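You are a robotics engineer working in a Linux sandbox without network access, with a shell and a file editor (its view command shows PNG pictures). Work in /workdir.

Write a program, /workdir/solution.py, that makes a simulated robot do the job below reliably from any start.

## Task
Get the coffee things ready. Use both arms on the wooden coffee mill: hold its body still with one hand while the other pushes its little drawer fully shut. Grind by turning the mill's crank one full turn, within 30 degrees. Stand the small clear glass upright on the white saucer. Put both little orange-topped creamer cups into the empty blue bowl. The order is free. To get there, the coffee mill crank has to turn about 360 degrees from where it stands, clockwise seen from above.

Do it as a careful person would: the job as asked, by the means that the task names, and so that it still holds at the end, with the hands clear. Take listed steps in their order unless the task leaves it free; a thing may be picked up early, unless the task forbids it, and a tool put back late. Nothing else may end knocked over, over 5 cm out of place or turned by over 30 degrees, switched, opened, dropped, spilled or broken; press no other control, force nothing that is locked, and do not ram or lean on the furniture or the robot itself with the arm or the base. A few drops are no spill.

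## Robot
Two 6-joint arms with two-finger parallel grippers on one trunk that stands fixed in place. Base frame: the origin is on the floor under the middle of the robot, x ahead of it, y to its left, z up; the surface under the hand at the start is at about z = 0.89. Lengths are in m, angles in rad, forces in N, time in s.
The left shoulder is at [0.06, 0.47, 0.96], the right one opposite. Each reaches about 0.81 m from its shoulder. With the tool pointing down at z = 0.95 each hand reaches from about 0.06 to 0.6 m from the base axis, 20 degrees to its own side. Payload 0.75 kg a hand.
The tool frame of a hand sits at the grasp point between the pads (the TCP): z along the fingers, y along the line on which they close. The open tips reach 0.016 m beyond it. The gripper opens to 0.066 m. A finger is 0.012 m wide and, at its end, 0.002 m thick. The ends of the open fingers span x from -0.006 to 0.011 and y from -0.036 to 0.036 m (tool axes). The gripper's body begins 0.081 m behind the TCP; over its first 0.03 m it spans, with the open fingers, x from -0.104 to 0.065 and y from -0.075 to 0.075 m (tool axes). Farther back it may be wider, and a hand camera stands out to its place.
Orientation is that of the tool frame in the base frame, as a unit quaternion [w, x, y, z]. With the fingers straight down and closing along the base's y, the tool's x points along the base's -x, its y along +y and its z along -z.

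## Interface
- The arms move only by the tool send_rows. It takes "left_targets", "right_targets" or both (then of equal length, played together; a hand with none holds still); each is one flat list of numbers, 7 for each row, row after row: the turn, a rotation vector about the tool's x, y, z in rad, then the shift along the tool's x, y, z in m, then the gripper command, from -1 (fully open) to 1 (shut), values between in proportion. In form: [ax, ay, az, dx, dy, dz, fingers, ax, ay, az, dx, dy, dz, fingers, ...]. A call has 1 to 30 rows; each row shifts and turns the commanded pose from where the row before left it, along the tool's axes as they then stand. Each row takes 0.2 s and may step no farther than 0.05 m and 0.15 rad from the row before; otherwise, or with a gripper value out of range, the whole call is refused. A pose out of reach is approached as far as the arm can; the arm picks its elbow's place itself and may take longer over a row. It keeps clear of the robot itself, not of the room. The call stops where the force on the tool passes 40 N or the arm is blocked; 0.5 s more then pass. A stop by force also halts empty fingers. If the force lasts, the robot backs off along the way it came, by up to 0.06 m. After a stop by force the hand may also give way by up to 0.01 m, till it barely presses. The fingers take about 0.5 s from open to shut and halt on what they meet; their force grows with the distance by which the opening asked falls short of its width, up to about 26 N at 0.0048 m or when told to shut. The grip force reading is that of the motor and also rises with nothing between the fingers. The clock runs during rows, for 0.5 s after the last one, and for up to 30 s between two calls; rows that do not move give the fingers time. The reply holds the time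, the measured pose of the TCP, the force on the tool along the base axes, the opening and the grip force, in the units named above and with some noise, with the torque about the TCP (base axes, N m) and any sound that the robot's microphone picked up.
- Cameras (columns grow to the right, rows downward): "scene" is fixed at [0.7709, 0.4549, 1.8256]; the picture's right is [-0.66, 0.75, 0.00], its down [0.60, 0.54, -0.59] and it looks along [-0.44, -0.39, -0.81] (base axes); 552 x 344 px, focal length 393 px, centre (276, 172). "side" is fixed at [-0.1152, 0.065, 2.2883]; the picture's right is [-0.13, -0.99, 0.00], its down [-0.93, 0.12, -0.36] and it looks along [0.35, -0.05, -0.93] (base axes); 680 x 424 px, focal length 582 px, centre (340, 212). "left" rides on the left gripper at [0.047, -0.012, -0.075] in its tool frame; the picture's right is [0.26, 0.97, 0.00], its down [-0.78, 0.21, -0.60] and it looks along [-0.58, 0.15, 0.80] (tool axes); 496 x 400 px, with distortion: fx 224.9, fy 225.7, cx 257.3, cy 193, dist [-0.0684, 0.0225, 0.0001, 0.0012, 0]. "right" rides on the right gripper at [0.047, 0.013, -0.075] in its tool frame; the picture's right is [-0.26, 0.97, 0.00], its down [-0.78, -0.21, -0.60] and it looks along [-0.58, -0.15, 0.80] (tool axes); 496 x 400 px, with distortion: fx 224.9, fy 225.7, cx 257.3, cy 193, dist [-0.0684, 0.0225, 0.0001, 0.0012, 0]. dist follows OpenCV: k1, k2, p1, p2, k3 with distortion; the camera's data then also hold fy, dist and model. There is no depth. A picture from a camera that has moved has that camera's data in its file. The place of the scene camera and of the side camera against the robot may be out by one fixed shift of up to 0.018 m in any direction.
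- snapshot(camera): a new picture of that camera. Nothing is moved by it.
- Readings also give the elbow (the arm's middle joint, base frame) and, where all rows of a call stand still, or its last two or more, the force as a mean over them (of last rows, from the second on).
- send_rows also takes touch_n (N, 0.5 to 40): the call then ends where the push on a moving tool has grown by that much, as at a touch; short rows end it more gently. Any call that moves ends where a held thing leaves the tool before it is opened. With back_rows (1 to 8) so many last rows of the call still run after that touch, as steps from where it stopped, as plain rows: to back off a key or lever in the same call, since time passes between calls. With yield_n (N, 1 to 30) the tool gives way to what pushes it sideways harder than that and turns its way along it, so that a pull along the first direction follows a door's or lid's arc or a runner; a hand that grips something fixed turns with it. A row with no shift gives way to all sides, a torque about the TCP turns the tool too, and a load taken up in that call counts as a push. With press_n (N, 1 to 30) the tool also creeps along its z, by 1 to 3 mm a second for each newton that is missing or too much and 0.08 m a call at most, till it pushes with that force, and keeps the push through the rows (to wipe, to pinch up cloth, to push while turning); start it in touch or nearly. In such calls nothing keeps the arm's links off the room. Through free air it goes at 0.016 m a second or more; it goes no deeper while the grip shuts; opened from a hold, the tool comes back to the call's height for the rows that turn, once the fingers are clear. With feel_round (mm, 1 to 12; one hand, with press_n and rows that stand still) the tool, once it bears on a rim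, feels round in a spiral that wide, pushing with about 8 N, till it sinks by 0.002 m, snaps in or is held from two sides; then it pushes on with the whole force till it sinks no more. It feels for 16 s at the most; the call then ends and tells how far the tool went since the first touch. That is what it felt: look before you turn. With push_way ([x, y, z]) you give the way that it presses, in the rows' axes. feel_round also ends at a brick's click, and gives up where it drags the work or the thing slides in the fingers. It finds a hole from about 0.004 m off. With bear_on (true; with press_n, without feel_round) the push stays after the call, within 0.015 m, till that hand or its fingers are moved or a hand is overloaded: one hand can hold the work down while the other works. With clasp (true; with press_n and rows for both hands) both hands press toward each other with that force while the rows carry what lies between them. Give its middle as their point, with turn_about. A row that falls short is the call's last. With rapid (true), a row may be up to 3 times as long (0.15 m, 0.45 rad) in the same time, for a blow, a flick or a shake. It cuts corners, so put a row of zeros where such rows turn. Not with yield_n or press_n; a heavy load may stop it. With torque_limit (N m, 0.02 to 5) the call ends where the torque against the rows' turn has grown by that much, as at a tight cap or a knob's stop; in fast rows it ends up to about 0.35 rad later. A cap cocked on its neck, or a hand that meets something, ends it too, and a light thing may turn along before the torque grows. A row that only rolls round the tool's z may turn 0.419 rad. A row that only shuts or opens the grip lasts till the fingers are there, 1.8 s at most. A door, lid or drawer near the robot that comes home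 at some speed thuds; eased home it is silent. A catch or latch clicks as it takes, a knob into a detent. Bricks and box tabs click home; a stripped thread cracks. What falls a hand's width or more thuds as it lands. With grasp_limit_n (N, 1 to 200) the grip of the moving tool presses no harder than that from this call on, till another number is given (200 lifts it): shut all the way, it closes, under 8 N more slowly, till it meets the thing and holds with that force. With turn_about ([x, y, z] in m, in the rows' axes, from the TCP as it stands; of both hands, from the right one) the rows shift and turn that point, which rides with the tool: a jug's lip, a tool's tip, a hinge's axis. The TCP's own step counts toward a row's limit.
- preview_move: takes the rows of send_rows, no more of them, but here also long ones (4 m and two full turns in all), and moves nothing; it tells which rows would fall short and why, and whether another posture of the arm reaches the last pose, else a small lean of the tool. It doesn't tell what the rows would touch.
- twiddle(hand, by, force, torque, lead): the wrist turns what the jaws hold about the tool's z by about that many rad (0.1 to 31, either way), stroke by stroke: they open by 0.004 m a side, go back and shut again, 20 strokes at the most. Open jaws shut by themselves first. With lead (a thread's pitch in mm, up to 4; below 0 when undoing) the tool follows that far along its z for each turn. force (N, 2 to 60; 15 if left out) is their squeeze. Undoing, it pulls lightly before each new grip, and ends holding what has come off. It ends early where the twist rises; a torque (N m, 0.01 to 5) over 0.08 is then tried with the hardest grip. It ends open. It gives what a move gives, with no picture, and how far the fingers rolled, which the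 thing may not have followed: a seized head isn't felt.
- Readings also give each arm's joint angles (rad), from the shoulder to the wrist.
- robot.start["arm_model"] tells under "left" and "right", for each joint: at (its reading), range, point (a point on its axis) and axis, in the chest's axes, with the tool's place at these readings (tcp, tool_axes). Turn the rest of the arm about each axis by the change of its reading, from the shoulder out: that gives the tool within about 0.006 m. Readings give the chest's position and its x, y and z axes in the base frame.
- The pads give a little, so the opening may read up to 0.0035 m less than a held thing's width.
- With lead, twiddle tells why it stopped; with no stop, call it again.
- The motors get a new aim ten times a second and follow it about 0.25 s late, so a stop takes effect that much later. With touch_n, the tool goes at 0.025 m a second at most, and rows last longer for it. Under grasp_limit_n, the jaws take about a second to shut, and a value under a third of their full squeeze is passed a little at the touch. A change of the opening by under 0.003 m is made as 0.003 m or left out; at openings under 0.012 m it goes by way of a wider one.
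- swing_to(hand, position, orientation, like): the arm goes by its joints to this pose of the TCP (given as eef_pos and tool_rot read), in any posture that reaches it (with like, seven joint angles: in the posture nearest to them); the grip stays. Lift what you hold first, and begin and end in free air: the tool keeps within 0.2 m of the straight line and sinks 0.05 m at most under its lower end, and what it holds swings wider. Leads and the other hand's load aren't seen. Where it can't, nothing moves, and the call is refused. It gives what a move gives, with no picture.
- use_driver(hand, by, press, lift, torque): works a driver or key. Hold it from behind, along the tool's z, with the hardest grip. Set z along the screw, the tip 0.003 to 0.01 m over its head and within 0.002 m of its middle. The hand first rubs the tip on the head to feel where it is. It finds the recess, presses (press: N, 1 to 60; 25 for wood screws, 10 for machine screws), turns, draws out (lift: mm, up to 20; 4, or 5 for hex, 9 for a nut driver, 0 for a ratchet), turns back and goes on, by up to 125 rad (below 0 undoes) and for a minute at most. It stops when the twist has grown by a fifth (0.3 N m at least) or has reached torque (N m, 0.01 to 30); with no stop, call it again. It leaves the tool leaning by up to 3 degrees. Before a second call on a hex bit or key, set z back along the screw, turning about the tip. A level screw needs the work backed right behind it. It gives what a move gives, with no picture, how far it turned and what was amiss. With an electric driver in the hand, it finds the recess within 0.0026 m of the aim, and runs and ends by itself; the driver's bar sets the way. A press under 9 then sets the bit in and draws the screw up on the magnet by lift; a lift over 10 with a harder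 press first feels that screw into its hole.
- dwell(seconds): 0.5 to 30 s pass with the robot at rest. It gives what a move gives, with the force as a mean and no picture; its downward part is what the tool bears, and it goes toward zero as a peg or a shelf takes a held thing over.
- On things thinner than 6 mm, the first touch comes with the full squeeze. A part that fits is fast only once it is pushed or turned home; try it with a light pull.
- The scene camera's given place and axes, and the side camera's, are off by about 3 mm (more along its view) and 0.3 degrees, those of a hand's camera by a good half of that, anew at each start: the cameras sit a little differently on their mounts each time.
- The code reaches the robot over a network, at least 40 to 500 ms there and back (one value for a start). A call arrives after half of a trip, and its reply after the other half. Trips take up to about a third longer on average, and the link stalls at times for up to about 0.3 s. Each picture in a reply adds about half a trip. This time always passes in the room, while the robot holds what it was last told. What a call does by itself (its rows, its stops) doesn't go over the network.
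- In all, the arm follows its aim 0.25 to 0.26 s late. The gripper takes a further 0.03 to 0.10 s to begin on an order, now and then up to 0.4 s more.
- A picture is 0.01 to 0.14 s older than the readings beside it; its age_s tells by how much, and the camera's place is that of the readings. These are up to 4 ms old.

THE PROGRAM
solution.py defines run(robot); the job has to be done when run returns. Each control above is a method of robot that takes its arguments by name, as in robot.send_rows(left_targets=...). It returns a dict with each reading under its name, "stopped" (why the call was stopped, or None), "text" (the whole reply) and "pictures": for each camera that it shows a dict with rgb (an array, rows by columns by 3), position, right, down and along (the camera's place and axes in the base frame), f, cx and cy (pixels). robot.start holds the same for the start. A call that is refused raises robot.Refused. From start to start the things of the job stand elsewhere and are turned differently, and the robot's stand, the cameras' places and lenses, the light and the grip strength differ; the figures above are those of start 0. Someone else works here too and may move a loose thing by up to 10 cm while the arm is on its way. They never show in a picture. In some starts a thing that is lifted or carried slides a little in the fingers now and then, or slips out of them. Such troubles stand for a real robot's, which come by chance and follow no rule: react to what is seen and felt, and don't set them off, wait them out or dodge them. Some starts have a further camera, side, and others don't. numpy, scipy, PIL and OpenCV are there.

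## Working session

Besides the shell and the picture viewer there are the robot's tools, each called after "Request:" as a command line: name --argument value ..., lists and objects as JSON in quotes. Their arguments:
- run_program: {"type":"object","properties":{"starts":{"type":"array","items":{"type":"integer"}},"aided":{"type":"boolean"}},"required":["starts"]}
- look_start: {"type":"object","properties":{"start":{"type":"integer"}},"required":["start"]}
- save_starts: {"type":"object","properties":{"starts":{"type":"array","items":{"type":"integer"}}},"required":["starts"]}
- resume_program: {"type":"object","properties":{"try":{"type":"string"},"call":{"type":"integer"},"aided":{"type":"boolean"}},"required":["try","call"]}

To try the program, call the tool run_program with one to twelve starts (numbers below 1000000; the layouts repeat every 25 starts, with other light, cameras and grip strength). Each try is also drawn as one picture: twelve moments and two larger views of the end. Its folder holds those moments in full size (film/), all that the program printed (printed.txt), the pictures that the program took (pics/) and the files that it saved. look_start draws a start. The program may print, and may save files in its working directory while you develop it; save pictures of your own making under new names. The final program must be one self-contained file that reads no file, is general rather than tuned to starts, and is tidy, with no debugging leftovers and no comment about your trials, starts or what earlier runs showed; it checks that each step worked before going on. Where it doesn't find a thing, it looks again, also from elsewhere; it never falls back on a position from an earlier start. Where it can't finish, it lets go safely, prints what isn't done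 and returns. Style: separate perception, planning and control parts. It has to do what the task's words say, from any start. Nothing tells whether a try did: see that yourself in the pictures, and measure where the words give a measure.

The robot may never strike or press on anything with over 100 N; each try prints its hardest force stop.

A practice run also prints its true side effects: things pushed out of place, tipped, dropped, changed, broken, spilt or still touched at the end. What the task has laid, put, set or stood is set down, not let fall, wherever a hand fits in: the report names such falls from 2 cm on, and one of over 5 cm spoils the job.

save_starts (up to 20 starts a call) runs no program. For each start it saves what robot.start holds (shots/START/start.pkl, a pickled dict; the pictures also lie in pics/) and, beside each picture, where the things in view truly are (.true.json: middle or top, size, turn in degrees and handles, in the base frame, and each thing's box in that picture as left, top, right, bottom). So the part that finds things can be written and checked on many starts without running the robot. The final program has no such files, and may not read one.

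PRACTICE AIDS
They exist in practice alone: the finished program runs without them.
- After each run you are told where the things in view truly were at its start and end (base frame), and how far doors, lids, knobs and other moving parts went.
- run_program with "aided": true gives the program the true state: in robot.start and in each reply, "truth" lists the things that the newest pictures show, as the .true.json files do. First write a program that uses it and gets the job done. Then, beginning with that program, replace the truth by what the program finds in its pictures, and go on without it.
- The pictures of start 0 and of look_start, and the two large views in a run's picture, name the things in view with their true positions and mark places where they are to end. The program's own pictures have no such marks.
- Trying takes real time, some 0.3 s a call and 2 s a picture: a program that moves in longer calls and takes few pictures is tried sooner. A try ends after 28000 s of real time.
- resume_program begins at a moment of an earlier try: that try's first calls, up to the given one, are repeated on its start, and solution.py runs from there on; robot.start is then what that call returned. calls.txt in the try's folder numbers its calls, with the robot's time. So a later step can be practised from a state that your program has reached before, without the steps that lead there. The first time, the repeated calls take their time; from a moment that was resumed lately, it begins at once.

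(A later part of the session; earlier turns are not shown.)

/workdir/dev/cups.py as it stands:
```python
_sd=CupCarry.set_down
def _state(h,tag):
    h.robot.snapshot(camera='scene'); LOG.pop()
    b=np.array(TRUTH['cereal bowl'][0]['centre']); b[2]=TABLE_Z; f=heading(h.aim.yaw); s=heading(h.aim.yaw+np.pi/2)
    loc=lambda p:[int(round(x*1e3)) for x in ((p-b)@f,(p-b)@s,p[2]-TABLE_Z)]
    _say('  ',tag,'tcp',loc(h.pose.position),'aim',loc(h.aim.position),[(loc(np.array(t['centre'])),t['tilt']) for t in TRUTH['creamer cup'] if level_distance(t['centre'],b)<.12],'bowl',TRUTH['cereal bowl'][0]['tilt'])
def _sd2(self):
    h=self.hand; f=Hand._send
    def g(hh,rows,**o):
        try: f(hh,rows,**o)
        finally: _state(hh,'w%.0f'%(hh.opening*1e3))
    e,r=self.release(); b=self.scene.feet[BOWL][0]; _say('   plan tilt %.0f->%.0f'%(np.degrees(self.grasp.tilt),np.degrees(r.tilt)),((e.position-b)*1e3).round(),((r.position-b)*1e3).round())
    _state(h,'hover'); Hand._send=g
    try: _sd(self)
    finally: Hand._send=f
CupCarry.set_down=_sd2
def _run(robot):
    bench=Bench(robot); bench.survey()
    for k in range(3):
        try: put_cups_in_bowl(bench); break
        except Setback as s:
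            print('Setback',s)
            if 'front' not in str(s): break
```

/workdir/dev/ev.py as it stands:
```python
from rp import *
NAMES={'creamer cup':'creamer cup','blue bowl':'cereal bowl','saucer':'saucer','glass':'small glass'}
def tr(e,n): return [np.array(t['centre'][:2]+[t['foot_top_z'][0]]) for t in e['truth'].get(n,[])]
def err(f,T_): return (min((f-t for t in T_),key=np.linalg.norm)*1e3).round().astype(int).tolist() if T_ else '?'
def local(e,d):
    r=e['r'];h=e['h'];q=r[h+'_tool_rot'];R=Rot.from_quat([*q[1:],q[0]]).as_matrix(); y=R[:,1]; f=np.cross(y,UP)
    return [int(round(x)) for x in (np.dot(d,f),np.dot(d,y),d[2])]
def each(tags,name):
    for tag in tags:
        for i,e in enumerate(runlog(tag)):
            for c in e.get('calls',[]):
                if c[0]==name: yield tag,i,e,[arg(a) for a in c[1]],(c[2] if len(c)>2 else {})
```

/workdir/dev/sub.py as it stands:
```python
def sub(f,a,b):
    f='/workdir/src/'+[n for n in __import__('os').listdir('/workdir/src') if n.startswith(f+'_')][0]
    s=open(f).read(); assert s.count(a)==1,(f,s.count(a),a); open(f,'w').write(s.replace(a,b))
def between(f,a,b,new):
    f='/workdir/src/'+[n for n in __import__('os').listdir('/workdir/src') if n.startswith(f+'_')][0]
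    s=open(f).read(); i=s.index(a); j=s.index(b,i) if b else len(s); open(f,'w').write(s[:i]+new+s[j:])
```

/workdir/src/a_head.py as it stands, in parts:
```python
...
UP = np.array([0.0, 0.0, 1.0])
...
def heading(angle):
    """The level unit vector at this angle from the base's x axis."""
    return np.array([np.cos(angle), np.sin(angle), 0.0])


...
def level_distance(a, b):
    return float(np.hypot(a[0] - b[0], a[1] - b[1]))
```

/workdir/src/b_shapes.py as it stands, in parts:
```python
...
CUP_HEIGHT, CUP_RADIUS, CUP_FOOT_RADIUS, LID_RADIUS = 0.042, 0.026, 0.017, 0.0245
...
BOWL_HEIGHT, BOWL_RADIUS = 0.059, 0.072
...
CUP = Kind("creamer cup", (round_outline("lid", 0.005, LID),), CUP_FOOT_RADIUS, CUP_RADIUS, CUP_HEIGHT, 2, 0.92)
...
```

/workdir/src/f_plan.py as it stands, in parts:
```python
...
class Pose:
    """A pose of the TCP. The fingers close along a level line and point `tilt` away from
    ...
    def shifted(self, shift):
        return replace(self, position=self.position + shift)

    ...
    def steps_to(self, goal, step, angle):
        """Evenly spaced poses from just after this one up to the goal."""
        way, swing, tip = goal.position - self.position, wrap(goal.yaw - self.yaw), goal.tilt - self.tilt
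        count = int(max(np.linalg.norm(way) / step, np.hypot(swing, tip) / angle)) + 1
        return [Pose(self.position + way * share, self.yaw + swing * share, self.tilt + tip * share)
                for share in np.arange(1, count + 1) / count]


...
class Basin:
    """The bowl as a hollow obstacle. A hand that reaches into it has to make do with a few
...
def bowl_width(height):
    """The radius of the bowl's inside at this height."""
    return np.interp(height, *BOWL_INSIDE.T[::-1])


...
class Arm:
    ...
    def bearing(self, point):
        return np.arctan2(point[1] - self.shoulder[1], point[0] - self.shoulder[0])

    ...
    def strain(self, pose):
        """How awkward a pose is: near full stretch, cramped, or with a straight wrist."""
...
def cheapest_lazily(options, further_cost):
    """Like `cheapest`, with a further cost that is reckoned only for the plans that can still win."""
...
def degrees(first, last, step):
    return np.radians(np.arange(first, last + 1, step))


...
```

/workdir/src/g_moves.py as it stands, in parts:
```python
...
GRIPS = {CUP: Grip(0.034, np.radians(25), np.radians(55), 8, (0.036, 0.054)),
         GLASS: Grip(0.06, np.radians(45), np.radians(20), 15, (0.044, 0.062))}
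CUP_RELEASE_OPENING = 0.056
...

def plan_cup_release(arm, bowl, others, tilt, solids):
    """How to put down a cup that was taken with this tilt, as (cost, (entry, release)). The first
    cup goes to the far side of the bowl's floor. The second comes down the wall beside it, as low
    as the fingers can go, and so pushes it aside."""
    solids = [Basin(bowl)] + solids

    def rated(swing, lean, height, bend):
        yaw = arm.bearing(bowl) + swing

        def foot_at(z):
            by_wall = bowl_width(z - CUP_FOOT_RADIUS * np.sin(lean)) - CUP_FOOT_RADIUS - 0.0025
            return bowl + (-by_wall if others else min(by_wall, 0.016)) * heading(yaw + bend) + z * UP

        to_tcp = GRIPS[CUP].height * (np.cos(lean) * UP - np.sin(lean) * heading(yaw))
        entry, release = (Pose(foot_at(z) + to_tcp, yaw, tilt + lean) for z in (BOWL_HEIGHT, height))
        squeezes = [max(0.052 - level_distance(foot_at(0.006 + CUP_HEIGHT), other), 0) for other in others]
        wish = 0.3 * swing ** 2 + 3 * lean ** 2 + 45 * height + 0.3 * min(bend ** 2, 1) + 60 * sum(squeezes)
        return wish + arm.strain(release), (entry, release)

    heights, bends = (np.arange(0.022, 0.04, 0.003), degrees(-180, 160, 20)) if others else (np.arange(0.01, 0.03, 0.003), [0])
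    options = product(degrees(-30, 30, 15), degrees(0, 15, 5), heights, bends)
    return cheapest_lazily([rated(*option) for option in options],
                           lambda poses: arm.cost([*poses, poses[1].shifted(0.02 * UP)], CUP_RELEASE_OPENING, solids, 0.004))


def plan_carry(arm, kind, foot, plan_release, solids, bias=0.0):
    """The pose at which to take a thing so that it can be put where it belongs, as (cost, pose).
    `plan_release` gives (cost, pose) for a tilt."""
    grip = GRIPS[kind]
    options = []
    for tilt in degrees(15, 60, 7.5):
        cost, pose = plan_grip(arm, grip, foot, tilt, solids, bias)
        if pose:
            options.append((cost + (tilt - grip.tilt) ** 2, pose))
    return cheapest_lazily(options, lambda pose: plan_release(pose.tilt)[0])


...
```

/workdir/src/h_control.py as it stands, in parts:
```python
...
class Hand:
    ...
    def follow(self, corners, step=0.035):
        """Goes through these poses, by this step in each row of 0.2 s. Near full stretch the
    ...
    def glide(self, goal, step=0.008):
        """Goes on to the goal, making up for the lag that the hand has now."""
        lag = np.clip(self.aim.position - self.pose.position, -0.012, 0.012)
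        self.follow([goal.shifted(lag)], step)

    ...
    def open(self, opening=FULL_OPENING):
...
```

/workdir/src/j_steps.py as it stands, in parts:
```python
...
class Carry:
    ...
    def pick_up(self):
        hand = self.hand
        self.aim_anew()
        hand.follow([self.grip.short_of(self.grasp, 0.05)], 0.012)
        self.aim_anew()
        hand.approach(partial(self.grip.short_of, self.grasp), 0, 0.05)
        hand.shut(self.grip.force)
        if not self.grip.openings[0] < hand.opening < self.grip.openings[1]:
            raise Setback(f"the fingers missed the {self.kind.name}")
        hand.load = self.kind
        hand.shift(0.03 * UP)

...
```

```bash
cd /workdir && for s in 14 19 0 1; do echo == $s; grep -E "plan|tcp|shut" runs/023_start$s/trace.txt; done; cat dev/t33.py; cat dev/sub.py; cat dev/rp.py
```

```text
== 14
  22 #7 shut left 0.0471 tilt 23 z 40
  27 #8    plan tilt 22->22 [14. -7. 93.] [13. -6. 44.]
  27 #8    hover tcp [-46, 0, 112] aim [-46, 0, 111] [([-47, 0, 93], 1)] bowl 0
  29 #8    w47 tcp [14, 1, 112] aim [14, 3, 111] [([13, 2, 94], 1)] bowl 0
  31 #8    w47 tcp [13, 4, 94] aim [15, 4, 91] [([13, 4, 75], 1)] bowl 0
  32 #8    w47 tcp [14, 4, 80] aim [16, 2, 79] [([13, 4, 61], 1)] bowl 0
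  33 #8    w47 tcp [14, 3, 69] aim [15, 1, 67] [([13, 3, 50], 1)] bowl 0
  34 #8    w47 tcp [14, 3, 56] aim [15, 0, 54] [([13, 2, 37], 1)] bowl 0
  35 #8    w48 tcp [14, 3, 46] aim [14, 0, 42] [([13, 2, 27], 1)] bowl 0
  36 #8    w56 tcp [13, 3, 42] aim [14, 0, 42] [([13, 2, 27], 0)] bowl 0
  39 #8    w56 tcp [4, 3, 118] aim [2, 3, 120] [([13, 2, 27], 0)] bowl 0
  59 #14 shut left 0.0471 tilt 22 z 39
  64 #15    plan tilt 22->22 [-41.  19.  93.] [-21.  10.  56.]
  64 #15    hover tcp [-46, 0, 113] aim [-47, 1, 110] [([-43, 0, 95], 1), ([13, 2, 27], 0)] bowl 0
  65 #15    w47 tcp [-47, 2, 113] aim [-47, 2, 110] [([-44, 2, 95], 1), ([13, 2, 27], 0)] bowl 0
  67 #15    w47 tcp [-46, 4, 95] aim [-46, 4, 90] [([-45, 4, 78], 5), ([13, 3, 29], 2)] bowl 2
  68 #15    w47 tcp [-39, 4, 81] aim [-37, 3, 79] [([-43, 4, 67], 24), ([13, 2, 33], 8)] bowl 8
  69 #15    w47 tcp [-33, 2, 77] aim [-32, 0, 72] [([-38, 2, 64], 36), ([12, 2, 29], 3)] bowl 3
  70 #15    w47 tcp [-28, 1, 68] aim [-29, -1, 60] [([-35, 0, 58], 44), ([14, 3, 28], 1)] bowl 1
  72 #15    w44 tcp [-26, 0, 52] aim [-25, -2, 48] [([-36, -3, 59], 52), ([14, 3, 27], 0)] bowl 0
  73 #15    w56 tcp [-23, 1, 51] aim [-22, -2, 48] [([-36, -6, 59], 49), ([14, 5, 29], 3)] bowl 3
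  75 #15    w56 tcp [-33, 1, 127] aim [-35, 1, 128] [([-35, -4, 59], 50), ([14, 5, 27], 0)] bowl 0
== 19
  26 #7 shut left 0.0454 tilt 30 z 32
  30 #8    plan tilt 30->30 [15. -6. 93.] [14. -5. 44.]
  30 #8    hover tcp [-41, 4, 108] aim [-42, 1, 106] [([-45, 5, 99], 2)] bowl 0
  32 #8    w45 tcp [17, 2, 109] aim [17, 1, 106] [([13, 3, 99], 2)] bowl 0
  33 #8    w45 tcp [16, 1, 86] aim [17, -1, 86] [([11, 1, 76], 2)] bowl 0
  34 #8    w45 tcp [17, 0, 79] aim [18, -1, 77] [([12, 0, 68], 2)] bowl 0
  36 #8    w45 tcp [16, 0, 65] aim [18, 0, 63] [([12, 0, 56], 2)] bowl 0
  37 #8    w45 tcp [17, 0, 53] aim [18, 1, 50] [([12, 0, 43], 2)] bowl 0
  38 #8    w45 tcp [16, 0, 39] aim [17, 2, 38] [([12, 0, 30], 2)] bowl 0
  40 #8    w56 tcp [16, 0, 39] aim [17, 2, 38] [([15, -2, 27], 0)] bowl 0
  42 #8    w56 tcp [2, 0, 112] aim [1, 0, 115] [([14, -1, 27], 0)] bowl 0
  64 #14 shut left 0.0459 tilt 23 z 33
  69 #15    plan tilt 22->22 [-42.  17.  93.] [-22.   9.  56.]
  69 #15    hover tcp [-43, 4, 109] aim [-43, 1, 106] [([14, -1, 27], 0), ([-46, 5, 98], 0)] bowl 0
  71 #15    w46 tcp [-44, 3, 109] aim [-44, 1, 106] [([14, -1, 27], 0), ([-48, 4, 97], 0)] bowl 0
  72 #15    w46 tcp [-45, 1, 89] aim [-43, -2, 85] [([14, -1, 29], 3), ([-50, 3, 77], 6)] bowl 3
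  74 #15    w46 tcp [-36, 0, 82] aim [-35, -3, 76] [([14, 0, 30], 4), ([-46, 1, 73], 20)] bowl 4
  75 #15    w46 tcp [-29, -2, 69] aim [-29, -3, 64] [([14, 0, 33], 7), ([-44, 0, 64], 37)] bowl 7
  76 #15    w46 tcp [-24, -2, 60] aim [-24, -2, 56] [([15, 1, 32], 6), ([-42, -1, 59], 51)] bowl 6
  77 #15    w46 tcp [-19, -2, 58] aim [-21, -1, 47] [([15, 0, 27], 0), ([-38, -1, 60], 58)] bowl 0
  80 #15    w55 tcp [-19, -2, 58] aim [-22, 0, 47] [([15, 1, 27], 0), ([-38, 0, 60], 56)] bowl 0
  82 #15    w55 tcp [-29, -2, 136] aim [-31, -2, 136] [([15, 1, 27], 0), ([-38, 0, 60], 56)] bowl 0
== 0
  33 #7 shut left 0.0467 tilt 22 z 35
  39 #8    plan tilt 22->22 [15. -6. 93.] [14. -6. 44.]
  39 #8    hover tcp [-45, -1, 109] aim [-46, 0, 108] [([-44, -2, 95], 1)] bowl 0
  43 #8    w47 tcp [16, 0, 110] aim [16, 2, 108] [([18, -1, 97], 1)] bowl 0
  45 #8    w47 tcp [16, 2, 89] aim [17, 4, 88] [([17, 0, 73], 0)] bowl 0
  47 #8    w47 tcp [16, 2, 77] aim [16, 3, 78] [([17, 0, 63], 0)] bowl 0
  49 #8    w47 tcp [15, 2, 66] aim [16, 3, 67] [([16, 1, 51], 0)] bowl 0
  52 #8    w47 tcp [16, 2, 55] aim [16, 3, 55] [([17, 0, 40], 0)] bowl 0
  54 #8    w47 tcp [14, 2, 42] aim [16, 2, 42] [([16, 1, 27], 0)] bowl 0
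  56 #8    w56 tcp [15, 2, 41] aim [16, 2, 42] [([15, 0, 27], 0)] bowl 0
  59 #8    w56 tcp [5, 2, 117] aim [3, 2, 119] [([15, 0, 27], 0)] bowl 0
  91 #14 shut left 0.0469 tilt 23 z 36
  96 #15    plan tilt 22->22 [-42.  17.  93.] [-22.   9.  56.]
  96 #15    hover tcp [-45, -2, 109] aim [-45, 0, 108] [([-45, -2, 94], 0), ([15, 0, 27], 0)] bowl 0
 100 #15    w47 tcp [-44, 0, 109] aim [-45, 2, 108] [([-45, -2, 95], 0), ([15, 0, 27], 0)] bowl 0
 102 #15    w47 tcp [-46, 3, 91] aim [-46, 5, 90] [([-47, 1, 76], 0), ([15, 0, 27], 0)] bowl 0
 104 #15    w47 tcp [-39, 4, 82] aim [-39, 4, 81] [([-40, 2, 67], 0), ([16, -1, 27], 0)] bowl 0
 106 #15    w47 tcp [-33, 4, 73] aim [-33, 2, 72] [([-33, 3, 58], 0), ([16, -1, 27], 0)] bowl 0
 108 #15    w47 tcp [-27, 2, 64] aim [-27, 1, 62] [([-28, 0, 49], 0), ([18, -1, 29], 6)] bowl 0
 110 #15    w47 tcp [-22, 2, 54] aim [-22, 1, 52] [([-22, 0, 39], 0), ([22, -1, 31], 16)] bowl 0
 113 #15    w56 tcp [-21, 1, 54] aim [-22, 1, 52] [([-21, 1, 34], 6), ([22, -1, 31], 15)] bowl 0
 117 #15    w56 tcp [-30, 2, 130] aim [-33, 1, 132] [([-21, 1, 34], 6), ([22, -1, 31], 15)] bowl 0
== 1
  30 #7 shut left 0.046 tilt 30 z 37
  36 #8    plan tilt 30->30 [13. -9. 93.] [12. -8. 44.]
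  36 #8    hover tcp [-41, -1, 105] aim [-40, -1, 106] [([-46, 2, 91], 1)] bowl 0
  39 #8    w46 tcp [21, -1, 107] aim [21, -3, 106] [([16, 2, 92], 1)] bowl 0
  40 #8    w46 tcp [21, -2, 90] aim [22, -5, 91] [([15, 0, 75], 1)] bowl 0
  42 #8    w46 tcp [21, -3, 79] aim [22, -6, 80] [([15, 0, 64], 1)] bowl 0
  44 #8    w46 tcp [20, -3, 67] aim [22, -6, 67] [([14, 0, 52], 1)] bowl 0
  45 #8    w46 tcp [21, -4, 54] aim [22, -6, 54] [([15, 0, 39], 1)] bowl 0
  47 #8    w46 tcp [21, -4, 43] aim [22, -5, 43] [([15, 0, 28], 1)] bowl 0
  49 #8    w56 tcp [21, -3, 42] aim [22, -5, 43] [([16, -1, 27], 0)] bowl 0
  52 #8    w56 tcp [6, -3, 117] aim [6, -3, 118] [([16, -1, 27], 0)] bowl 0
  78 #14 shut left 0.0454 tilt 22 z 34
  83 #15    plan tilt 22->22 [-38.  24.  93.] [-20.  13.  56.]
  83 #15    hover tcp [-41, -1, 107] aim [-40, -2, 107] [([-47, 1, 94], 1), ([16, -1, 27], 0)] bowl 0
  86 #15    w45 tcp [-41, -1, 107] aim [-40, -3, 107] [([-47, 1, 94], 1), ([16, -1, 27], 0)] bowl 0
  87 #15    w45 tcp [-41, -1, 92] aim [-39, -4, 91] [([-48, 1, 79], 3), ([15, 0, 28], 1)] bowl 1
  89 #15    w45 tcp [-33, -3, 82] aim [-32, -6, 80] [([-43, 0, 71], 15), ([15, 0, 28], 1)] bowl 1
  91 #15    w45 tcp [-27, -5, 75] aim [-28, -8, 70] [([-38, -2, 64], 15), ([15, 0, 27], 0)] bowl 0
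  92 #15    w45 tcp [-22, -5, 62] aim [-22, -8, 57] [([-32, -2, 50], 12), ([16, 2, 27], 0)] bowl 0
  94 #15    w45 tcp [-16, -5, 51] aim [-15, -7, 48] [([-25, -2, 39], 9), ([22, 2, 31], 18)] bowl 0
  97 #15    w56 tcp [-15, -4, 51] aim [-15, -7, 48] [([-21, -1, 34], 2), ([23, 3, 32], 20)] bowl 0
  99 #15    w56 tcp [-27, -3, 127] aim [-27, -4, 129] [([-21, -1, 34], 2), ([23, 3, 32], 20)] bowl 0
# residual of cup-foot-to-bowl offset at hover
from ev import *
import os
tags=[os.path.basename(d).replace('start','') for d in sorted(glob.glob('/workdir/runs/0[12]*_*')) if int(os.path.basename(d)[:3])>=16]
def hovers():
  for tag,i,e,a,k in each(tags,'locate'):
    if a[0] is not BOWL or k.get('least_seen')!=.2: continue
    r=e['r'];h=e['h'];q=r[h+'_tool_rot'];R=Rot.from_quat([*q[1:],q[0]]).as_matrix();p=np.array(r[h+'_eef_pos'])
    cups=[t for t in e['truth']['creamer cup'] if np.linalg.norm(np.array(t['centre'])-p)<.045]
    if not cups: continue
    b=e['truth']['cereal bowl'][0]; tb=np.array(b['centre'][:2]+[.89])
    hidden=finger_parts(r[h+'_gripper_width'])+[CUP.hull(-.034*UP)@R]
    yield tag,i,e,a[1],p,R,cups[0],tb,hidden
if __name__=='__main__':
  out={}
  for tag,i,e,near,p,R,cup,tb,hidden in hovers():
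    v=View(e['pic'],p,[x@R.T+p for x in hidden]); line=[]
    t=np.radians(cup['tilt']); f=np.cross(R[:,1],UP)
    model=p-.013*(np.cos(t)*UP-np.sin(t)*f)
    r0=locate(v,BOWL,near,.12,least_seen=.2)
    if not r0: print(tag,i,'none'); continue
    for name,sz,sk in (('z6',.006,.04),('z15',.015,.04),('z15 sk0',.015,1e-4),('z15 sk.02',.015,.02)):
        ft=fit(v,BOWL.model,Place(np.append(r0[0][:2],.89)),[.03,.03,sz,0,0,0],skew_spread=sk,reach=.012)
        res=(np.array(cup['centre'])-tb)-(model-ft.place.foot); res=local(e,res*1e3); out.setdefault(name,[]).append(res); line.append(res)
    print(tag,i,'tilt',cup['tilt'],'seen %.2f'%ft.seen,line)
  for k,x in out.items(): print(k,np.mean(x,0),np.std(x,0))
def sub(f,a,b):
    f='/workdir/src/'+[n for n in __import__('os').listdir('/workdir/src') if n.startswith(f+'_')][0]
    s=open(f).read(); assert s.count(a)==1,(f,s.count(a),a); open(f,'w').write(s.replace(a,b))
def between(f,a,b,new):
    f='/workdir/src/'+[n for n in __import__('os').listdir('/workdir/src') if n.startswith(f+'_')][0]
    s=open(f).read(); i=s.index(a); j=s.index(b,i) if b else len(s); open(f,'w').write(s[:i]+new+s[j:])
from lib import *
KINDS={k.name:k for k in (CUP,BOWL,SAUCER,GLASS)}; KINDS.update(low=CUP_FROM_LOW_DOWN,on=GLASS_ON_SAUCER,front=MILL_FROM_FRONT,behind=MILL_FROM_BEHIND)
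_c={}
def runlog(tag):
    if tag not in _c:
        n,s=tag.split('_'); _c[tag]=pickle.load(open(f'/workdir/runs/{int(n):03d}_start{s}/log.pkl','rb'))['log']
    return _c[tag]
FITS=[]; _fit=fit
def fit(view,model,*a,**k):
    r=_fit(view,model,*a,**k); FITS.append((model,r,a[0])); return r
import lib; lib.fit=fit
def arg(a): return KINDS[a] if isinstance(a,str) else Place(**a) if isinstance(a,dict) else a
def replay(tag,i):
    e=runlog(tag)[i]; v=hv(e); FITS.clear(); res=[]
    for c in e.get('calls',[]):
        res.append((c[0],getattr(lib,c[0])(v,*map(arg,c[1]),**(c[2] if len(c)>2 else {}))))
    return e,v,res
if __name__=='__main__':
    ims=[];labs=[]
    for spec in sys.argv[3:]:
        tag,idx=spec.split(':')
        for i in eval('['+idx+']'):
            e,v,res=replay(tag,i)
            print(tag,i,[(n,r is not None and not (isinstance(r,list) and not r)) for n,r in res],[('%.2f %.2f'%(f.support,f.seen),np.degrees(f.skew).round(1).tolist(),((f.place.foot-p.foot)*1e3).round().tolist()) for m,f,p in FITS])
            im=overlay(v,[(m,f.place,f.skew,(0,255,0)) for m,f,p in FITS]+[(m,p,np.zeros(3),(255,0,0)) for m,f,p in FITS],2)
            im=im[:int(800*.75)]
            ims.append(cv2.resize(im,None,fx=float(sys.argv[2])/2,fy=float(sys.argv[2])/2,interpolation=cv2.INTER_AREA)[::-1,::-1].copy()); labs.append(f'{tag} {i}')
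    mont(ims,int(sys.argv[1]),'/workdir/dev/m.png',labs)
```

```bash
cd /workdir/dev && python - <<'E'
from sub import *
between('g','def plan_cup_release','def plan_carry','''def plan_cup_release(arm, bowl, others, tilt, solids):
    """How to put down a cup that was taken with this tilt, as (cost, poses from the rim down). The
    first cup goes to the far side of the bowl's floor. The second enters between the rim and the
    first, and follows the wall as low as the fingers can go, which pushes the first aside."""
    solids = [Basin(bowl)] + solids

    def rated(swing, lean, height, bend):
        yaw = arm.bearing(bowl) + swing

        def foot_at(z):
            by_wall = bowl_width(z - CUP_FOOT_RADIUS * np.sin(lean)) - CUP_FOOT_RADIUS - 0.0025
            return bowl + (-min(by_wall, 0.037) if others else min(by_wall, 0.016)) * heading(yaw + bend) + z * UP

        to_tcp = GRIPS[CUP].height * (np.cos(lean) * UP - np.sin(lean) * heading(yaw))
        poses = [Pose(foot_at(z) + to_tcp, yaw, tilt + lean) for z in np.linspace(BOWL_HEIGHT, height, 4 if others else 5)]
        squeezes = [max(0.052 - level_distance(foot_at(0.006 + CUP_HEIGHT), other), 0) for other in others]
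        wish = 0.3 * swing ** 2 + 3 * lean ** 2 + 45 * height + 0.3 * min(bend ** 2, 1) + 60 * sum(squeezes)
        return wish + arm.strain(poses[-1]), poses

    def cost(poses):
        return arm.cost([poses[0], poses[-1], poses[-1].shifted(0.02 * UP)], CUP_RELEASE_OPENING, solids, 0.004)

    heights, bends = (np.arange(0.022, 0.04, 0.003), degrees(-180, 160, 20)) if others else (np.arange(0.01, 0.03, 0.003), [0])
    options = product(degrees(-30, 30, 15), degrees(0, 15, 5), heights, bends)
    return cheapest_lazily([rated(*option) for option in options], cost)


''')
sub('j','''        hand = self.hand
        entry, release = self.release()
        hand.follow([entry.shifted((hand.aim.position[2] - entry.position[2]) * UP)], 0.012)
        for pose in [entry] + entry.steps_to(release, 0.013, 1):
            hand.glide(pose)
''','''        hand, poses = self.hand, self.release()
        hand.follow([poses[0].shifted((hand.aim.position[2] - poses[0].position[2]) * UP)], 0.012)
        for pose in poses:
            hand.glide(pose)
''')
s=open('cups.py').read().replace("e,r=self.release();","e,*_,r=self.release();"); open('cups.py','w').write(s)
E
cat ev.py; cat lib.py | head -60; cd .. && dev/build.sh hook.py trace.py cups.py; cd dev; python t33.py | tail -30
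```

```text
from rp import *
NAMES={'creamer cup':'creamer cup','blue bowl':'cereal bowl','saucer':'saucer','glass':'small glass'}
def tr(e,n): return [np.array(t['centre'][:2]+[t['foot_top_z'][0]]) for t in e['truth'].get(n,[])]
def err(f,T_): return (min((f-t for t in T_),key=np.linalg.norm)*1e3).round().astype(int).tolist() if T_ else '?'
def local(e,d):
    r=e['r'];h=e['h'];q=r[h+'_tool_rot'];R=Rot.from_quat([*q[1:],q[0]]).as_matrix(); y=R[:,1]; f=np.cross(y,UP)
    return [int(round(x)) for x in (np.dot(d,f),np.dot(d,y),d[2])]
def each(tags,name):
    for tag in tags:
        for i,e in enumerate(runlog(tag)):
            for c in e.get('calls',[]):
                if c[0]==name: yield tag,i,e,[arg(a) for a in c[1]],(c[2] if len(c)>2 else {})
import sys,glob,time,pickle; sys.path.insert(0,'/workdir/dev')
for _f in sorted(glob.glob('/workdir/src/*.py')): exec(compile(open(_f).read(),_f,'exec'))
from data import load,starts
from showlog import getlog,mont
np.set_printoptions(precision=4,suppress=True,linewidth=160)
def T(th,n): return [np.array(t['centre'][:2]+[.89]) for t in th if t['name']==n]
def overlay(view,items,sc=2,gamma=.7,crop=None):
    im=cv2.resize((255*np.clip((view.rgb-4)/255.,0,1)**gamma).astype(np.uint8),None,fx=sc,fy=sc,interpolation=cv2.INTER_CUBIC); allp=[]
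    for model,place,skew,col in items:
        piv=view.position if view.tcp is None else view.tcp
        for o in model:
            parts=[(p-piv)@turn(skew)+piv for p in outline_corners(o,place)]
            px,_=outline_pixels(view,np.vstack(parts),trace(view,parts,3)); allp.append(px)
            for u in px: cv2.circle(im,tuple(np.round(np.clip((u+.5)*sc-.5,-1e4,1e4)*16).astype(int).tolist()),11,col,-1,cv2.LINE_AA,4)
    if crop:
        c=np.clip(np.vstack(allp).mean(0)*sc,0,np.array(im.shape[1::-1])).astype(int); im=np.pad(im,((crop,crop),(crop,crop),(0,0)))[c[1]+crop//2:c[1]+crop//2+crop,c[0]+crop//2:c[0]+crop//2+crop]
    return im
from scipy.spatial.transform import Rotation as Rot
def hv(e):
    r=e['r'];h=e['h'];q=r[h+'_tool_rot'];R=Rot.from_quat([*q[1:],q[0]]).as_matrix();p=np.array(r[h+'_eef_pos'])
    return View(e['pic'],p,[f@R.T+p for f in finger_parts(r[h+'_gripper_width'])])
1922 solution.py
021_48 9 tilt 22 seen 0.52 [[-24, -13, 16], [-28, -20, 18], [1, -3, -8], [1, 1, -4]]
021_48 16 tilt 9 seen 0.77 [[2, 1, -4], [2, 1, -4], [0, -1, -4], [2, 1, -4]]
022_14 15 tilt 4 seen 0.59 [[-1, 3, 2], [-1, 3, 2], [1, 0, -1], [0, 2, 2]]
022_14 22 tilt 2 seen 0.60 [[-2, 3, -3], [-2, 3, -3], [0, 0, -6], [-2, 2, -3]]
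022_15 8 tilt 8 seen 0.68 [[-1, 0, -6], [-1, 0, -6], [2, 1, -11], [-1, 0, -6]]
022_15 15 tilt 1 seen 0.60 [[0, 1, -4], [0, 1, -4], [0, 3, -5], [0, 1, -4]]
022_18 8 tilt 5 seen 0.69 [[-1, -2, -3], [-1, -3, -3], [0, -1, -4], [-1, -2, -3]]
022_18 15 tilt 3 seen 0.65 [[0, -2, -3], [0, -2, -3], [-1, 0, -2], [0, -2, -3]]
022_19 8 tilt 0 seen 0.68 [[-1, 2, -2], [-1, 2, -2], [-1, 2, -2], [-1, 2, -2]]
022_19 15 tilt 0 seen 0.63 [[-1, 2, -2], [-1, 2, -2], [-1, 2, -2], [-1, 2, -2]]
022_21 8 tilt 0 seen 0.71 [[0, -3, -4], [0, -3, -4], [4, -1, -10], [0, -3, -4]]
022_21 15 tilt 1 seen 0.67 [[1, -2, -4], [1, -3, -4], [0, 0, -2], [1, -2, -4]]
022_24 8 tilt 17 seen 0.82 [[-1, 0, 1], [-1, 0, 1], [3, 3, -1], [-1, 0, 1]]
022_24 15 tilt 1 seen 0.77 [[1, -1, -4], [1, -1, -4], [6, 0, -9], [1, 0, -4]]
022_41 8 tilt 15 seen 0.73 [[0, -2, -4], [0, -2, -4], [-2, -2, -2], [0, -2, -4]]
022_41 15 tilt 3 seen 0.79 [[1, -2, -2], [1, -2, -2], [-1, -2, 0], [1, -2, -2]]
022_47 8 tilt 14 seen 0.56 [[0, 0, 0], [0, 0, 0], [0, 0, 1], [0, 0, 0]]
022_47 15 tilt 4 seen 0.63 [[1, -1, -1], [1, -1, -1], [1, 0, 0], [1, -1, -1]]
023_0 8 tilt 1 seen 0.61 [[1, 0, -3], [1, 0, -3], [1, -1, -3], [1, 0, -3]]
023_0 15 tilt 0 seen 0.61 [[-1, 1, -4], [-1, 1, -4], [-1, 0, -4], [-1, 1, -4]]
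023_1 8 tilt 1 seen 0.64 [[0, 0, -3], [0, 0, -3], [1, 0, -3], [0, 0, -3]]
023_1 15 tilt 1 seen 0.60 [[-1, -1, -3], [-1, -1, -3], [0, 0, -3], [-1, -1, -3]]
023_14 8 tilt 1 seen 0.61 [[-3, 3, -6], [-3, 3, -6], [-1, 0, -9], [-2, 2, -6]]
023_14 15 tilt 1 seen 0.61 [[1, 3, -5], [1, 3, -5], [3, 0, -7], [1, 2, -5]]
023_19 8 tilt 2 seen 0.68 [[-4, 1, 0], [-4, 1, 0], [-3, 1, 0], [-4, 1, 0]]
023_19 15 tilt 0 seen 0.62 [[-2, 2, -3], [-2, 2, -3], [-2, 2, -3], [-2, 2, -3]]
z6 [-0.8723 -0.3936 -1.8511] [3.748  2.9972 3.2353]
z15 [-0.883  -0.5    -1.8191] [4.0314 3.4232 3.3484]
z15 sk0 [-0.3723 -0.2447 -2.6277] [4.1308 2.7817 3.2714]
z15 sk.02 [-0.3936 -0.1809 -2.2872] [1.8348 1.9622 1.982 ]
```

Request:
run_program --starts '[14,19,1,16,41,7,11,5]' --aided true

```text
start 14: the program ran to its end; ended at 99 s after 93 calls; force stops 0; side effects: none; picture: runs/024_start14/film.png
truly, at the start (base frame, m): hand coffee mill middle [0.49, 0.0, 0.981], turned -150.0 degrees; coffee mill drawer middle [0.456, 0.059, 0.924], slid to 0.06 (shut 0.0, open 0.08); coffee mill crank middle [0.44, -0.029, 1.103], turned to -0.0 degrees (shut 0.0, open 360.0); small glass middle [0.437, -0.313, 0.935], turned 94.0 degrees; saucer middle [0.556, -0.283, 0.902], turned 3.0 degrees; creamer cup middle [0.403, 0.166, 0.911], turned -73.0 degrees; cereal bowl middle [0.562, 0.23, 0.92], turned 40.0 degrees; creamer cup middle [0.336, 0.315, 0.911], turned -123.0 degrees; basting brush middle [0.565, -0.486, 0.897], turned 90.0 degrees; oil dish middle [0.565, -0.66, 0.908], turned 90.0 degrees
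truly, at the end (base frame, m): hand coffee mill middle [0.49, 0.0, 0.981], turned -150.0 degrees; coffee mill drawer middle [0.456, 0.059, 0.924], slid to 0.06 (shut 0.0, open 0.08); coffee mill crank middle [0.44, -0.029, 1.103], turned to -0.0 degrees (shut 0.0, open 360.0); small glass middle [0.437, -0.313, 0.935], turned 94.0 degrees; saucer middle [0.556, -0.283, 0.902], turned 3.0 degrees; creamer cup middle [0.543, 0.24, 0.926], turned -54.0 degrees; cereal bowl middle [0.562, 0.23, 0.92], turned 40.0 degrees; creamer cup middle [0.582, 0.223, 0.921], turned -109.0 degrees; basting brush middle [0.565, -0.486, 0.897], turned 90.0 degrees; oil dish middle [0.565, -0.66, 0.908], turned 90.0 degrees
truly, parts that move: coffee mill drawer slides from 0 (shut) to 80 (open) mm: 60 at the start, 60 to 60 on the way, 60 at the end; coffee mill crank turns from 0 (shut) to 360 (open) degrees: -0 at the start, -0 to -0 on the way, -0 at the end; thermometer button slides from 0 (shut) to 4 (open) mm: -0 at the start, -0 to -0 on the way, -0 at the end; kitchen scale tare button slides from 0 (shut) to 2 (open) mm: -0 at the start, -0 to -0 on the way, -0 at the end
19 Setback the creamer cup is no longer in front of the hand

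start 19: the program ran to its end; ended at 87 s after 82 calls; force stops 0; side effects: none; picture: runs/024_start19/film.png
truly, at the start (base frame, m): hand coffee mill middle [0.5, 0.018, 0.981], turned -150.0 degrees; coffee mill drawer middle [0.466, 0.077, 0.924], slid to 0.06 (shut 0.0, open 0.08); coffee mill crank middle [0.45, -0.011, 1.103], turned to -0.0 degrees (shut 0.0, open 360.0); small glass middle [0.476, -0.272, 0.935], turned 160.0 degrees; saucer middle [0.6, -0.182, 0.902], turned -90.0 degrees; creamer cup middle [0.554, 0.4, 0.911], turned 60.0 degrees; cereal bowl middle [0.622, 0.245, 0.92], turned -140.0 degrees; creamer cup middle [0.443, 0.394, 0.911], turned -166.0 degrees; basting brush middle [0.615, -0.536, 0.897], turned 90.0 degrees
truly, at the end (base frame, m): hand coffee mill middle [0.5, 0.018, 0.981], turned -150.0 degrees; coffee mill drawer middle [0.466, 0.077, 0.924], slid to 0.06 (shut 0.0, open 0.08); coffee mill crank middle [0.45, -0.011, 1.103], turned to -0.0 degrees (shut 0.0, open 360.0); small glass middle [0.476, -0.272, 0.935], turned 160.0 degrees; saucer middle [0.6, -0.182, 0.902], turned -90.0 degrees; creamer cup middle [0.641, 0.24, 0.921], turned 39.0 degrees; cereal bowl middle [0.622, 0.245, 0.92], turned -140.0 degrees; creamer cup middle [0.602, 0.255, 0.927], turned -172.0 degrees; basting brush middle [0.615, -0.536, 0.897], turned 90.0 degrees
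truly, parts that move: coffee mill drawer slides from 0 (shut) to 80 (open) mm: 60 at the start, 60 to 60 on the way, 60 at the end; coffee mill crank turns from 0 (shut) to 360 (open) degrees: -0 at the start, -0 to -0 on the way, -0 at the end; thermometer button slides from 0 (shut) to 4 (open) mm: -0 at the start, -0 to -0 on the way, -0 at the end; kitchen scale tare button slides from 0 (shut) to 2 (open) mm: -0 at the start, -0 to -0 on the way, -0 at the end

start 1: the program ran to its end; ended at 107 s after 82 calls; force stops 0; side effects: none; picture: runs/024_start1/film.png
truly, at the start (base frame, m): hand coffee mill middle [0.45, -0.105, 0.981], turned -150.0 degrees; coffee mill drawer middle [0.416, -0.046, 0.924], slid to 0.06 (shut 0.0, open 0.08); coffee mill crank middle [0.4, -0.134, 1.103], turned to -0.0 degrees (shut 0.0, open 360.0); small glass middle [0.318, -0.31, 0.935], turned -58.0 degrees; saucer middle [0.516, -0.325, 0.902], turned -93.0 degrees; creamer cup middle [0.349, 0.271, 0.911], turned -141.0 degrees; cereal bowl middle [0.566, 0.15, 0.92], turned 144.0 degrees; creamer cup middle [0.289, 0.098, 0.911], turned -152.0 degrees; basting brush middle [0.565, -0.536, 0.897], turned 90.0 degrees; coffee mill hopper middle [0.45, -0.105, 1.011], turned 90.0 degrees; oil dish middle [0.565, -0.71, 0.908], turned 90.0 degrees
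truly, at the end (base frame, m): hand coffee mill middle [0.45, -0.105, 0.981], turned -150.0 degrees; coffee mill drawer middle [0.416, -0.046, 0.924], slid to 0.06 (shut 0.0, open 0.08); coffee mill crank middle [0.4, -0.134, 1.103], turned to -0.0 degrees (shut 0.0, open 360.0); small glass middle [0.318, -0.31, 0.935], turned -58.0 degrees; saucer middle [0.516, -0.325, 0.902], turned -93.0 degrees; creamer cup middle [0.548, 0.163, 0.924], turned -142.0 degrees; cereal bowl middle [0.566, 0.15, 0.92], turned 144.0 degrees; creamer cup middle [0.585, 0.137, 0.922], turned -124.0 degrees; basting brush middle [0.565, -0.536, 0.897], turned 90.0 degrees; coffee mill hopper middle [0.45, -0.105, 1.011], turned 90.0 degrees; oil dish middle [0.565, -0.71, 0.908], turned 90.0 degrees
truly, parts that move: coffee mill drawer slides from 0 (shut) to 80 (open) mm: 60 at the start, 60 to 60 on the way, 60 at the end; coffee mill crank turns from 0 (shut) to 360 (open) degrees: -0 at the start, -0 to -0 on the way, -0 at the end; thermometer button slides from 0 (shut) to 4 (open) mm: -0 at the start, -0 to -0 on the way, -0 at the end; kitchen scale tare button slides from 0 (shut) to 2 (open) mm: -0 at the start, -0 to -0 on the way, -0 at the end

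start 16: the program ran to its end; ended at 118 s after 79 calls; force stops 0; side effects: none; picture: runs/024_start16/film.png
truly, at the start (base frame, m): hand coffee mill middle [0.412, -0.05, 0.981], turned -150.0 degrees; coffee mill drawer middle [0.378, 0.009, 0.924], slid to 0.06 (shut 0.0, open 0.08); coffee mill crank middle [0.362, -0.079, 1.103], turned to -0.0 degrees (shut 0.0, open 360.0); small glass middle [0.313, -0.211, 0.935], turned -31.0 degrees; saucer middle [0.469, -0.274, 0.902], turned -114.0 degrees; creamer cup middle [0.386, 0.137, 0.911], turned 110.0 degrees; cereal bowl middle [0.66, 0.068, 0.92], turned -44.0 degrees; creamer cup middle [0.29, 0.141, 0.911], turned 70.0 degrees; basting brush middle [0.565, -0.536, 0.897], turned 90.0 degrees; oil dish middle [0.565, -0.71, 0.908], turned 90.0 degrees
truly, at the end (base frame, m): hand coffee mill middle [0.412, -0.05, 0.981], turned -150.0 degrees; coffee mill drawer middle [0.378, 0.009, 0.924], slid to 0.06 (shut 0.0, open 0.08); coffee mill crank middle [0.362, -0.079, 1.103], turned to -0.0 degrees (shut 0.0, open 360.0); small glass middle [0.313, -0.211, 0.935], turned -31.0 degrees; saucer middle [0.469, -0.274, 0.902], turned -114.0 degrees; creamer cup middle [0.639, 0.081, 0.927], turned 109.0 degrees; cereal bowl middle [0.659, 0.068, 0.92], turned -47.0 degrees; creamer cup middle [0.674, 0.056, 0.92], turned 96.0 degrees; basting brush middle [0.565, -0.536, 0.897], turned 90.0 degrees; oil dish middle [0.565, -0.71, 0.908], turned 90.0 degrees
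truly, parts that move: coffee mill drawer slides from 0 (shut) to 80 (open) mm: 60 at the start, 60 to 60 on the way, 60 at the end; coffee mill crank turns from 0 (shut) to 360 (open) degrees: -0 at the start, -0 to -0 on the way, -0 at the end; thermometer button slides from 0 (shut) to 4 (open) mm: -0 at the start, -0 to -0 on the way, -0 at the end

start 41: the program ran to its end; ended at 97 s after 79 calls; force stops 0; side effects: none; picture: runs/024_start41/film.png
truly, at the start (base frame, m): hand coffee mill middle [0.412, -0.05, 0.981], turned -150.0 degrees; coffee mill drawer middle [0.378, 0.009, 0.924], slid to 0.06 (shut 0.0, open 0.08); coffee mill crank middle [0.362, -0.079, 1.103], turned to -0.0 degrees (shut 0.0, open 360.0); small glass middle [0.313, -0.211, 0.935], turned -31.0 degrees; saucer middle [0.469, -0.274, 0.902], turned -114.0 degrees; creamer cup middle [0.386, 0.137, 0.911], turned 110.0 degrees; cereal bowl middle [0.66, 0.068, 0.92], turned -44.0 degrees; creamer cup middle [0.29, 0.141, 0.911], turned 70.0 degrees; basting brush middle [0.565, -0.536, 0.897], turned 90.0 degrees; oil dish middle [0.565, -0.71, 0.908], turned 90.0 degrees
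truly, at the end (base frame, m): hand coffee mill middle [0.412, -0.05, 0.981], turned -150.0 degrees; coffee mill drawer middle [0.378, 0.009, 0.924], slid to 0.06 (shut 0.0, open 0.08); coffee mill crank middle [0.362, -0.079, 1.103], turned to -0.0 degrees (shut 0.0, open 360.0); small glass middle [0.313, -0.211, 0.935], turned -31.0 degrees; saucer middle [0.469, -0.274, 0.902], turned -114.0 degrees; creamer cup middle [0.672, 0.056, 0.92], turned 119.0 degrees; cereal bowl middle [0.658, 0.068, 0.92], turned -47.0 degrees; creamer cup middle [0.638, 0.082, 0.928], turned 119.0 degrees; basting brush middle [0.565, -0.536, 0.897], turned 90.0 degrees; oil dish middle [0.565, -0.71, 0.908], turned 90.0 degrees
truly, parts that move: coffee mill drawer slides from 0 (shut) to 80 (open) mm: 60 at the start, 60 to 60 on the way, 60 at the end; coffee mill crank turns from 0 (shut) to 360 (open) degrees: -0 at the start, -0 to -0 on the way, -0 at the end; thermometer button slides from 0 (shut) to 4 (open) mm: -0 at the start, -0 to -0 on the way, -0 at the end; kitchen scale tare button slides from 0 (shut) to 2 (open) mm: -0 at the start, -0 to -0 on the way, -0 at the end

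start 7: the program ran to its end; ended at 137 s after 82 calls; force stops 0; side effects: none; picture: runs/024_start7/film.png
truly, at the start (base frame, m): hand coffee mill middle [0.402, -0.1, 0.981], turned -150.0 degrees; coffee mill drawer middle [0.368, -0.041, 0.924], slid to 0.06 (shut 0.0, open 0.08); coffee mill crank middle [0.352, -0.129, 1.103], turned to -0.0 degrees (shut 0.0, open 360.0); small glass middle [0.33, -0.38, 0.935], turned 171.0 degrees; saucer middle [0.502, -0.3, 0.902], turned -90.0 degrees; creamer cup middle [0.332, 0.246, 0.911], turned 109.0 degrees; cereal bowl middle [0.628, -0.015, 0.92], turned 15.0 degrees; creamer cup middle [0.288, 0.104, 0.911], turned 8.0 degrees; basting brush middle [0.565, -0.586, 0.897], turned 90.0 degrees; coffee mill hopper middle [0.402, -0.1, 1.011], turned 90.0 degrees; cream jug middle [0.646, -0.35, 0.955], turned -90.0 degrees
truly, at the end (base frame, m): hand coffee mill middle [0.402, -0.1, 0.981], turned -150.0 degrees; coffee mill drawer middle [0.368, -0.041, 0.924], slid to 0.06 (shut 0.0, open 0.08); coffee mill crank middle [0.352, -0.129, 1.103], turned to -0.0 degrees (shut 0.0, open 360.0); small glass middle [0.33, -0.38, 0.935], turned 171.0 degrees; saucer middle [0.502, -0.3, 0.902], turned -90.0 degrees; creamer cup middle [0.636, -0.027, 0.919], turned 124.0 degrees; cereal bowl middle [0.626, -0.014, 0.92], turned 11.0 degrees; creamer cup middle [0.603, 0.003, 0.929], turned 54.0 degrees; basting brush middle [0.565, -0.586, 0.897], turned 90.0 degrees; coffee mill hopper middle [0.402, -0.1, 1.011], turned 90.0 degrees; cream jug middle [0.646, -0.35, 0.955], turned -90.0 degrees
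truly, parts that move: coffee mill drawer slides from 0 (shut) to 80 (open) mm: 60 at the start, 60 to 60 on the way, 60 at the end; coffee mill crank turns from 0 (shut) to 360 (open) degrees: -0 at the start, -0 to -0 on the way, -0 at the end; thermometer button slides from 0 (shut) to 4 (open) mm: -0 at the start, -0 to -0 on the way, -0 at the end

start 11: the program ran to its end; ended at 13 s after 9 calls; force stops 0; side effects: none; picture: runs/024_start11/film.png
truly, at the start (base frame, m): hand coffee mill middle [0.549, -0.05, 0.981], turned -150.0 degrees; coffee mill drawer middle [0.515, 0.009, 0.924], slid to 0.06 (shut 0.0, open 0.08); coffee mill crank middle [0.499, -0.079, 1.103], turned to -0.0 degrees (shut 0.0, open 360.0); small glass middle [0.427, -0.251, 0.935], turned 56.0 degrees; saucer middle [0.626, -0.267, 0.902], turned 174.0 degrees; creamer cup middle [0.647, 0.324, 0.911], turned -63.0 degrees; cereal bowl middle [0.738, 0.152, 0.92], turned -178.0 degrees; creamer cup middle [0.405, 0.307, 0.911], turned -29.0 degrees; basting brush middle [0.565, -0.536, 0.897], turned 90.0 degrees; oil dish middle [0.565, -0.71, 0.908], turned 90.0 degrees
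truly, at the end (base frame, m): hand coffee mill middle [0.549, -0.05, 0.981], turned -150.0 degrees; coffee mill drawer middle [0.515, 0.009, 0.924], slid to 0.06 (shut 0.0, open 0.08); coffee mill crank middle [0.499, -0.079, 1.103], turned to -0.0 degrees (shut 0.0, open 360.0); small glass middle [0.427, -0.251, 0.935], turned 56.0 degrees; saucer middle [0.626, -0.267, 0.902], turned 174.0 degrees; creamer cup middle [0.647, 0.324, 0.911], turned -63.0 degrees; cereal bowl middle [0.738, 0.152, 0.92], turned -178.0 degrees; creamer cup middle [0.405, 0.307, 0.911], turned -29.0 degrees; thermometer button middle [0.77, 0.256, 0.912], slid to -0.0 (shut 0.0, open 0.004); probe thermometer middle [0.77, 0.338, 0.899], turned 90.0 degrees; basting brush middle [0.565, -0.536, 0.897], turned 90.0 degrees; coffee mill hopper middle [0.549, -0.05, 1.011], turned 90.0 degrees; oil dish middle [0.565, -0.71, 0.908], turned 90.0 degrees
truly, parts that move: coffee mill drawer slides from 0 (shut) to 80 (open) mm: 60 at the start, 60 to 60 on the way, 60 at the end; coffee mill crank turns from 0 (shut) to 360 (open) degrees: -0 at the start, -0 to -0 on the way, -0 at the end; thermometer button slides from 0 (shut) to 4 (open) mm: -0 at the start, -0 to -0 on the way, -0 at the end; kitchen scale tare button slides from 0 (shut) to 2 (open) mm: -0 at the start, -0 to -0 on the way, -0 at the end
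13 Setback neither hand has the reach and the room

start 5: the program ran to its end; ended at 101 s after 82 calls; force stops 0; side effects: none; picture: runs/024_start5/film.png
truly, at the start (base frame, m): hand coffee mill middle [0.45, -0.032, 0.981], turned -150.0 degrees; coffee mill drawer middle [0.416, 0.027, 0.924], slid to 0.06 (shut 0.0, open 0.08); coffee mill crank middle [0.4, -0.061, 1.103], turned to -0.0 degrees (shut 0.0, open 360.0); small glass middle [0.452, -0.4, 0.935], turned -28.0 degrees; saucer middle [0.55, -0.232, 0.902], turned -90.0 degrees; creamer cup middle [0.408, 0.315, 0.911], turned -46.0 degrees; cereal bowl middle [0.609, 0.257, 0.92], turned 163.0 degrees; creamer cup middle [0.271, 0.252, 0.911], turned -6.0 degrees; basting brush middle [0.565, -0.436, 0.897], turned 90.0 degrees; oil dish middle [0.565, -0.61, 0.908], turned 90.0 degrees
truly, at the end (base frame, m): hand coffee mill middle [0.45, -0.032, 0.981], turned -150.0 degrees; coffee mill drawer middle [0.416, 0.027, 0.924], slid to 0.06 (shut 0.0, open 0.08); coffee mill crank middle [0.4, -0.061, 1.103], turned to -0.0 degrees (shut 0.0, open 360.0); small glass middle [0.452, -0.4, 0.935], turned -28.0 degrees; saucer middle [0.55, -0.232, 0.902], turned -90.0 degrees; creamer cup middle [0.63, 0.25, 0.921], turned -45.0 degrees; cereal bowl middle [0.609, 0.257, 0.92], turned 163.0 degrees; creamer cup middle [0.59, 0.267, 0.925], turned 19.0 degrees; basting brush middle [0.565, -0.436, 0.897], turned 90.0 degrees; oil dish middle [0.565, -0.61, 0.908], turned 90.0 degrees
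truly, parts that move: coffee mill drawer slides from 0 (shut) to 80 (open) mm: 60 at the start, 60 to 60 on the way, 60 at the end; coffee mill crank turns from 0 (shut) to 360 (open) degrees: -0 at the start, -0 to -0 on the way, -0 at the end; thermometer button slides from 0 (shut) to 4 (open) mm: -0 at the start, -0 to -0 on the way, -0 at the end; kitchen scale tare button slides from 0 (shut) to 2 (open) mm: -0 at the start, -0 to -0 on the way, -0 at the end
```

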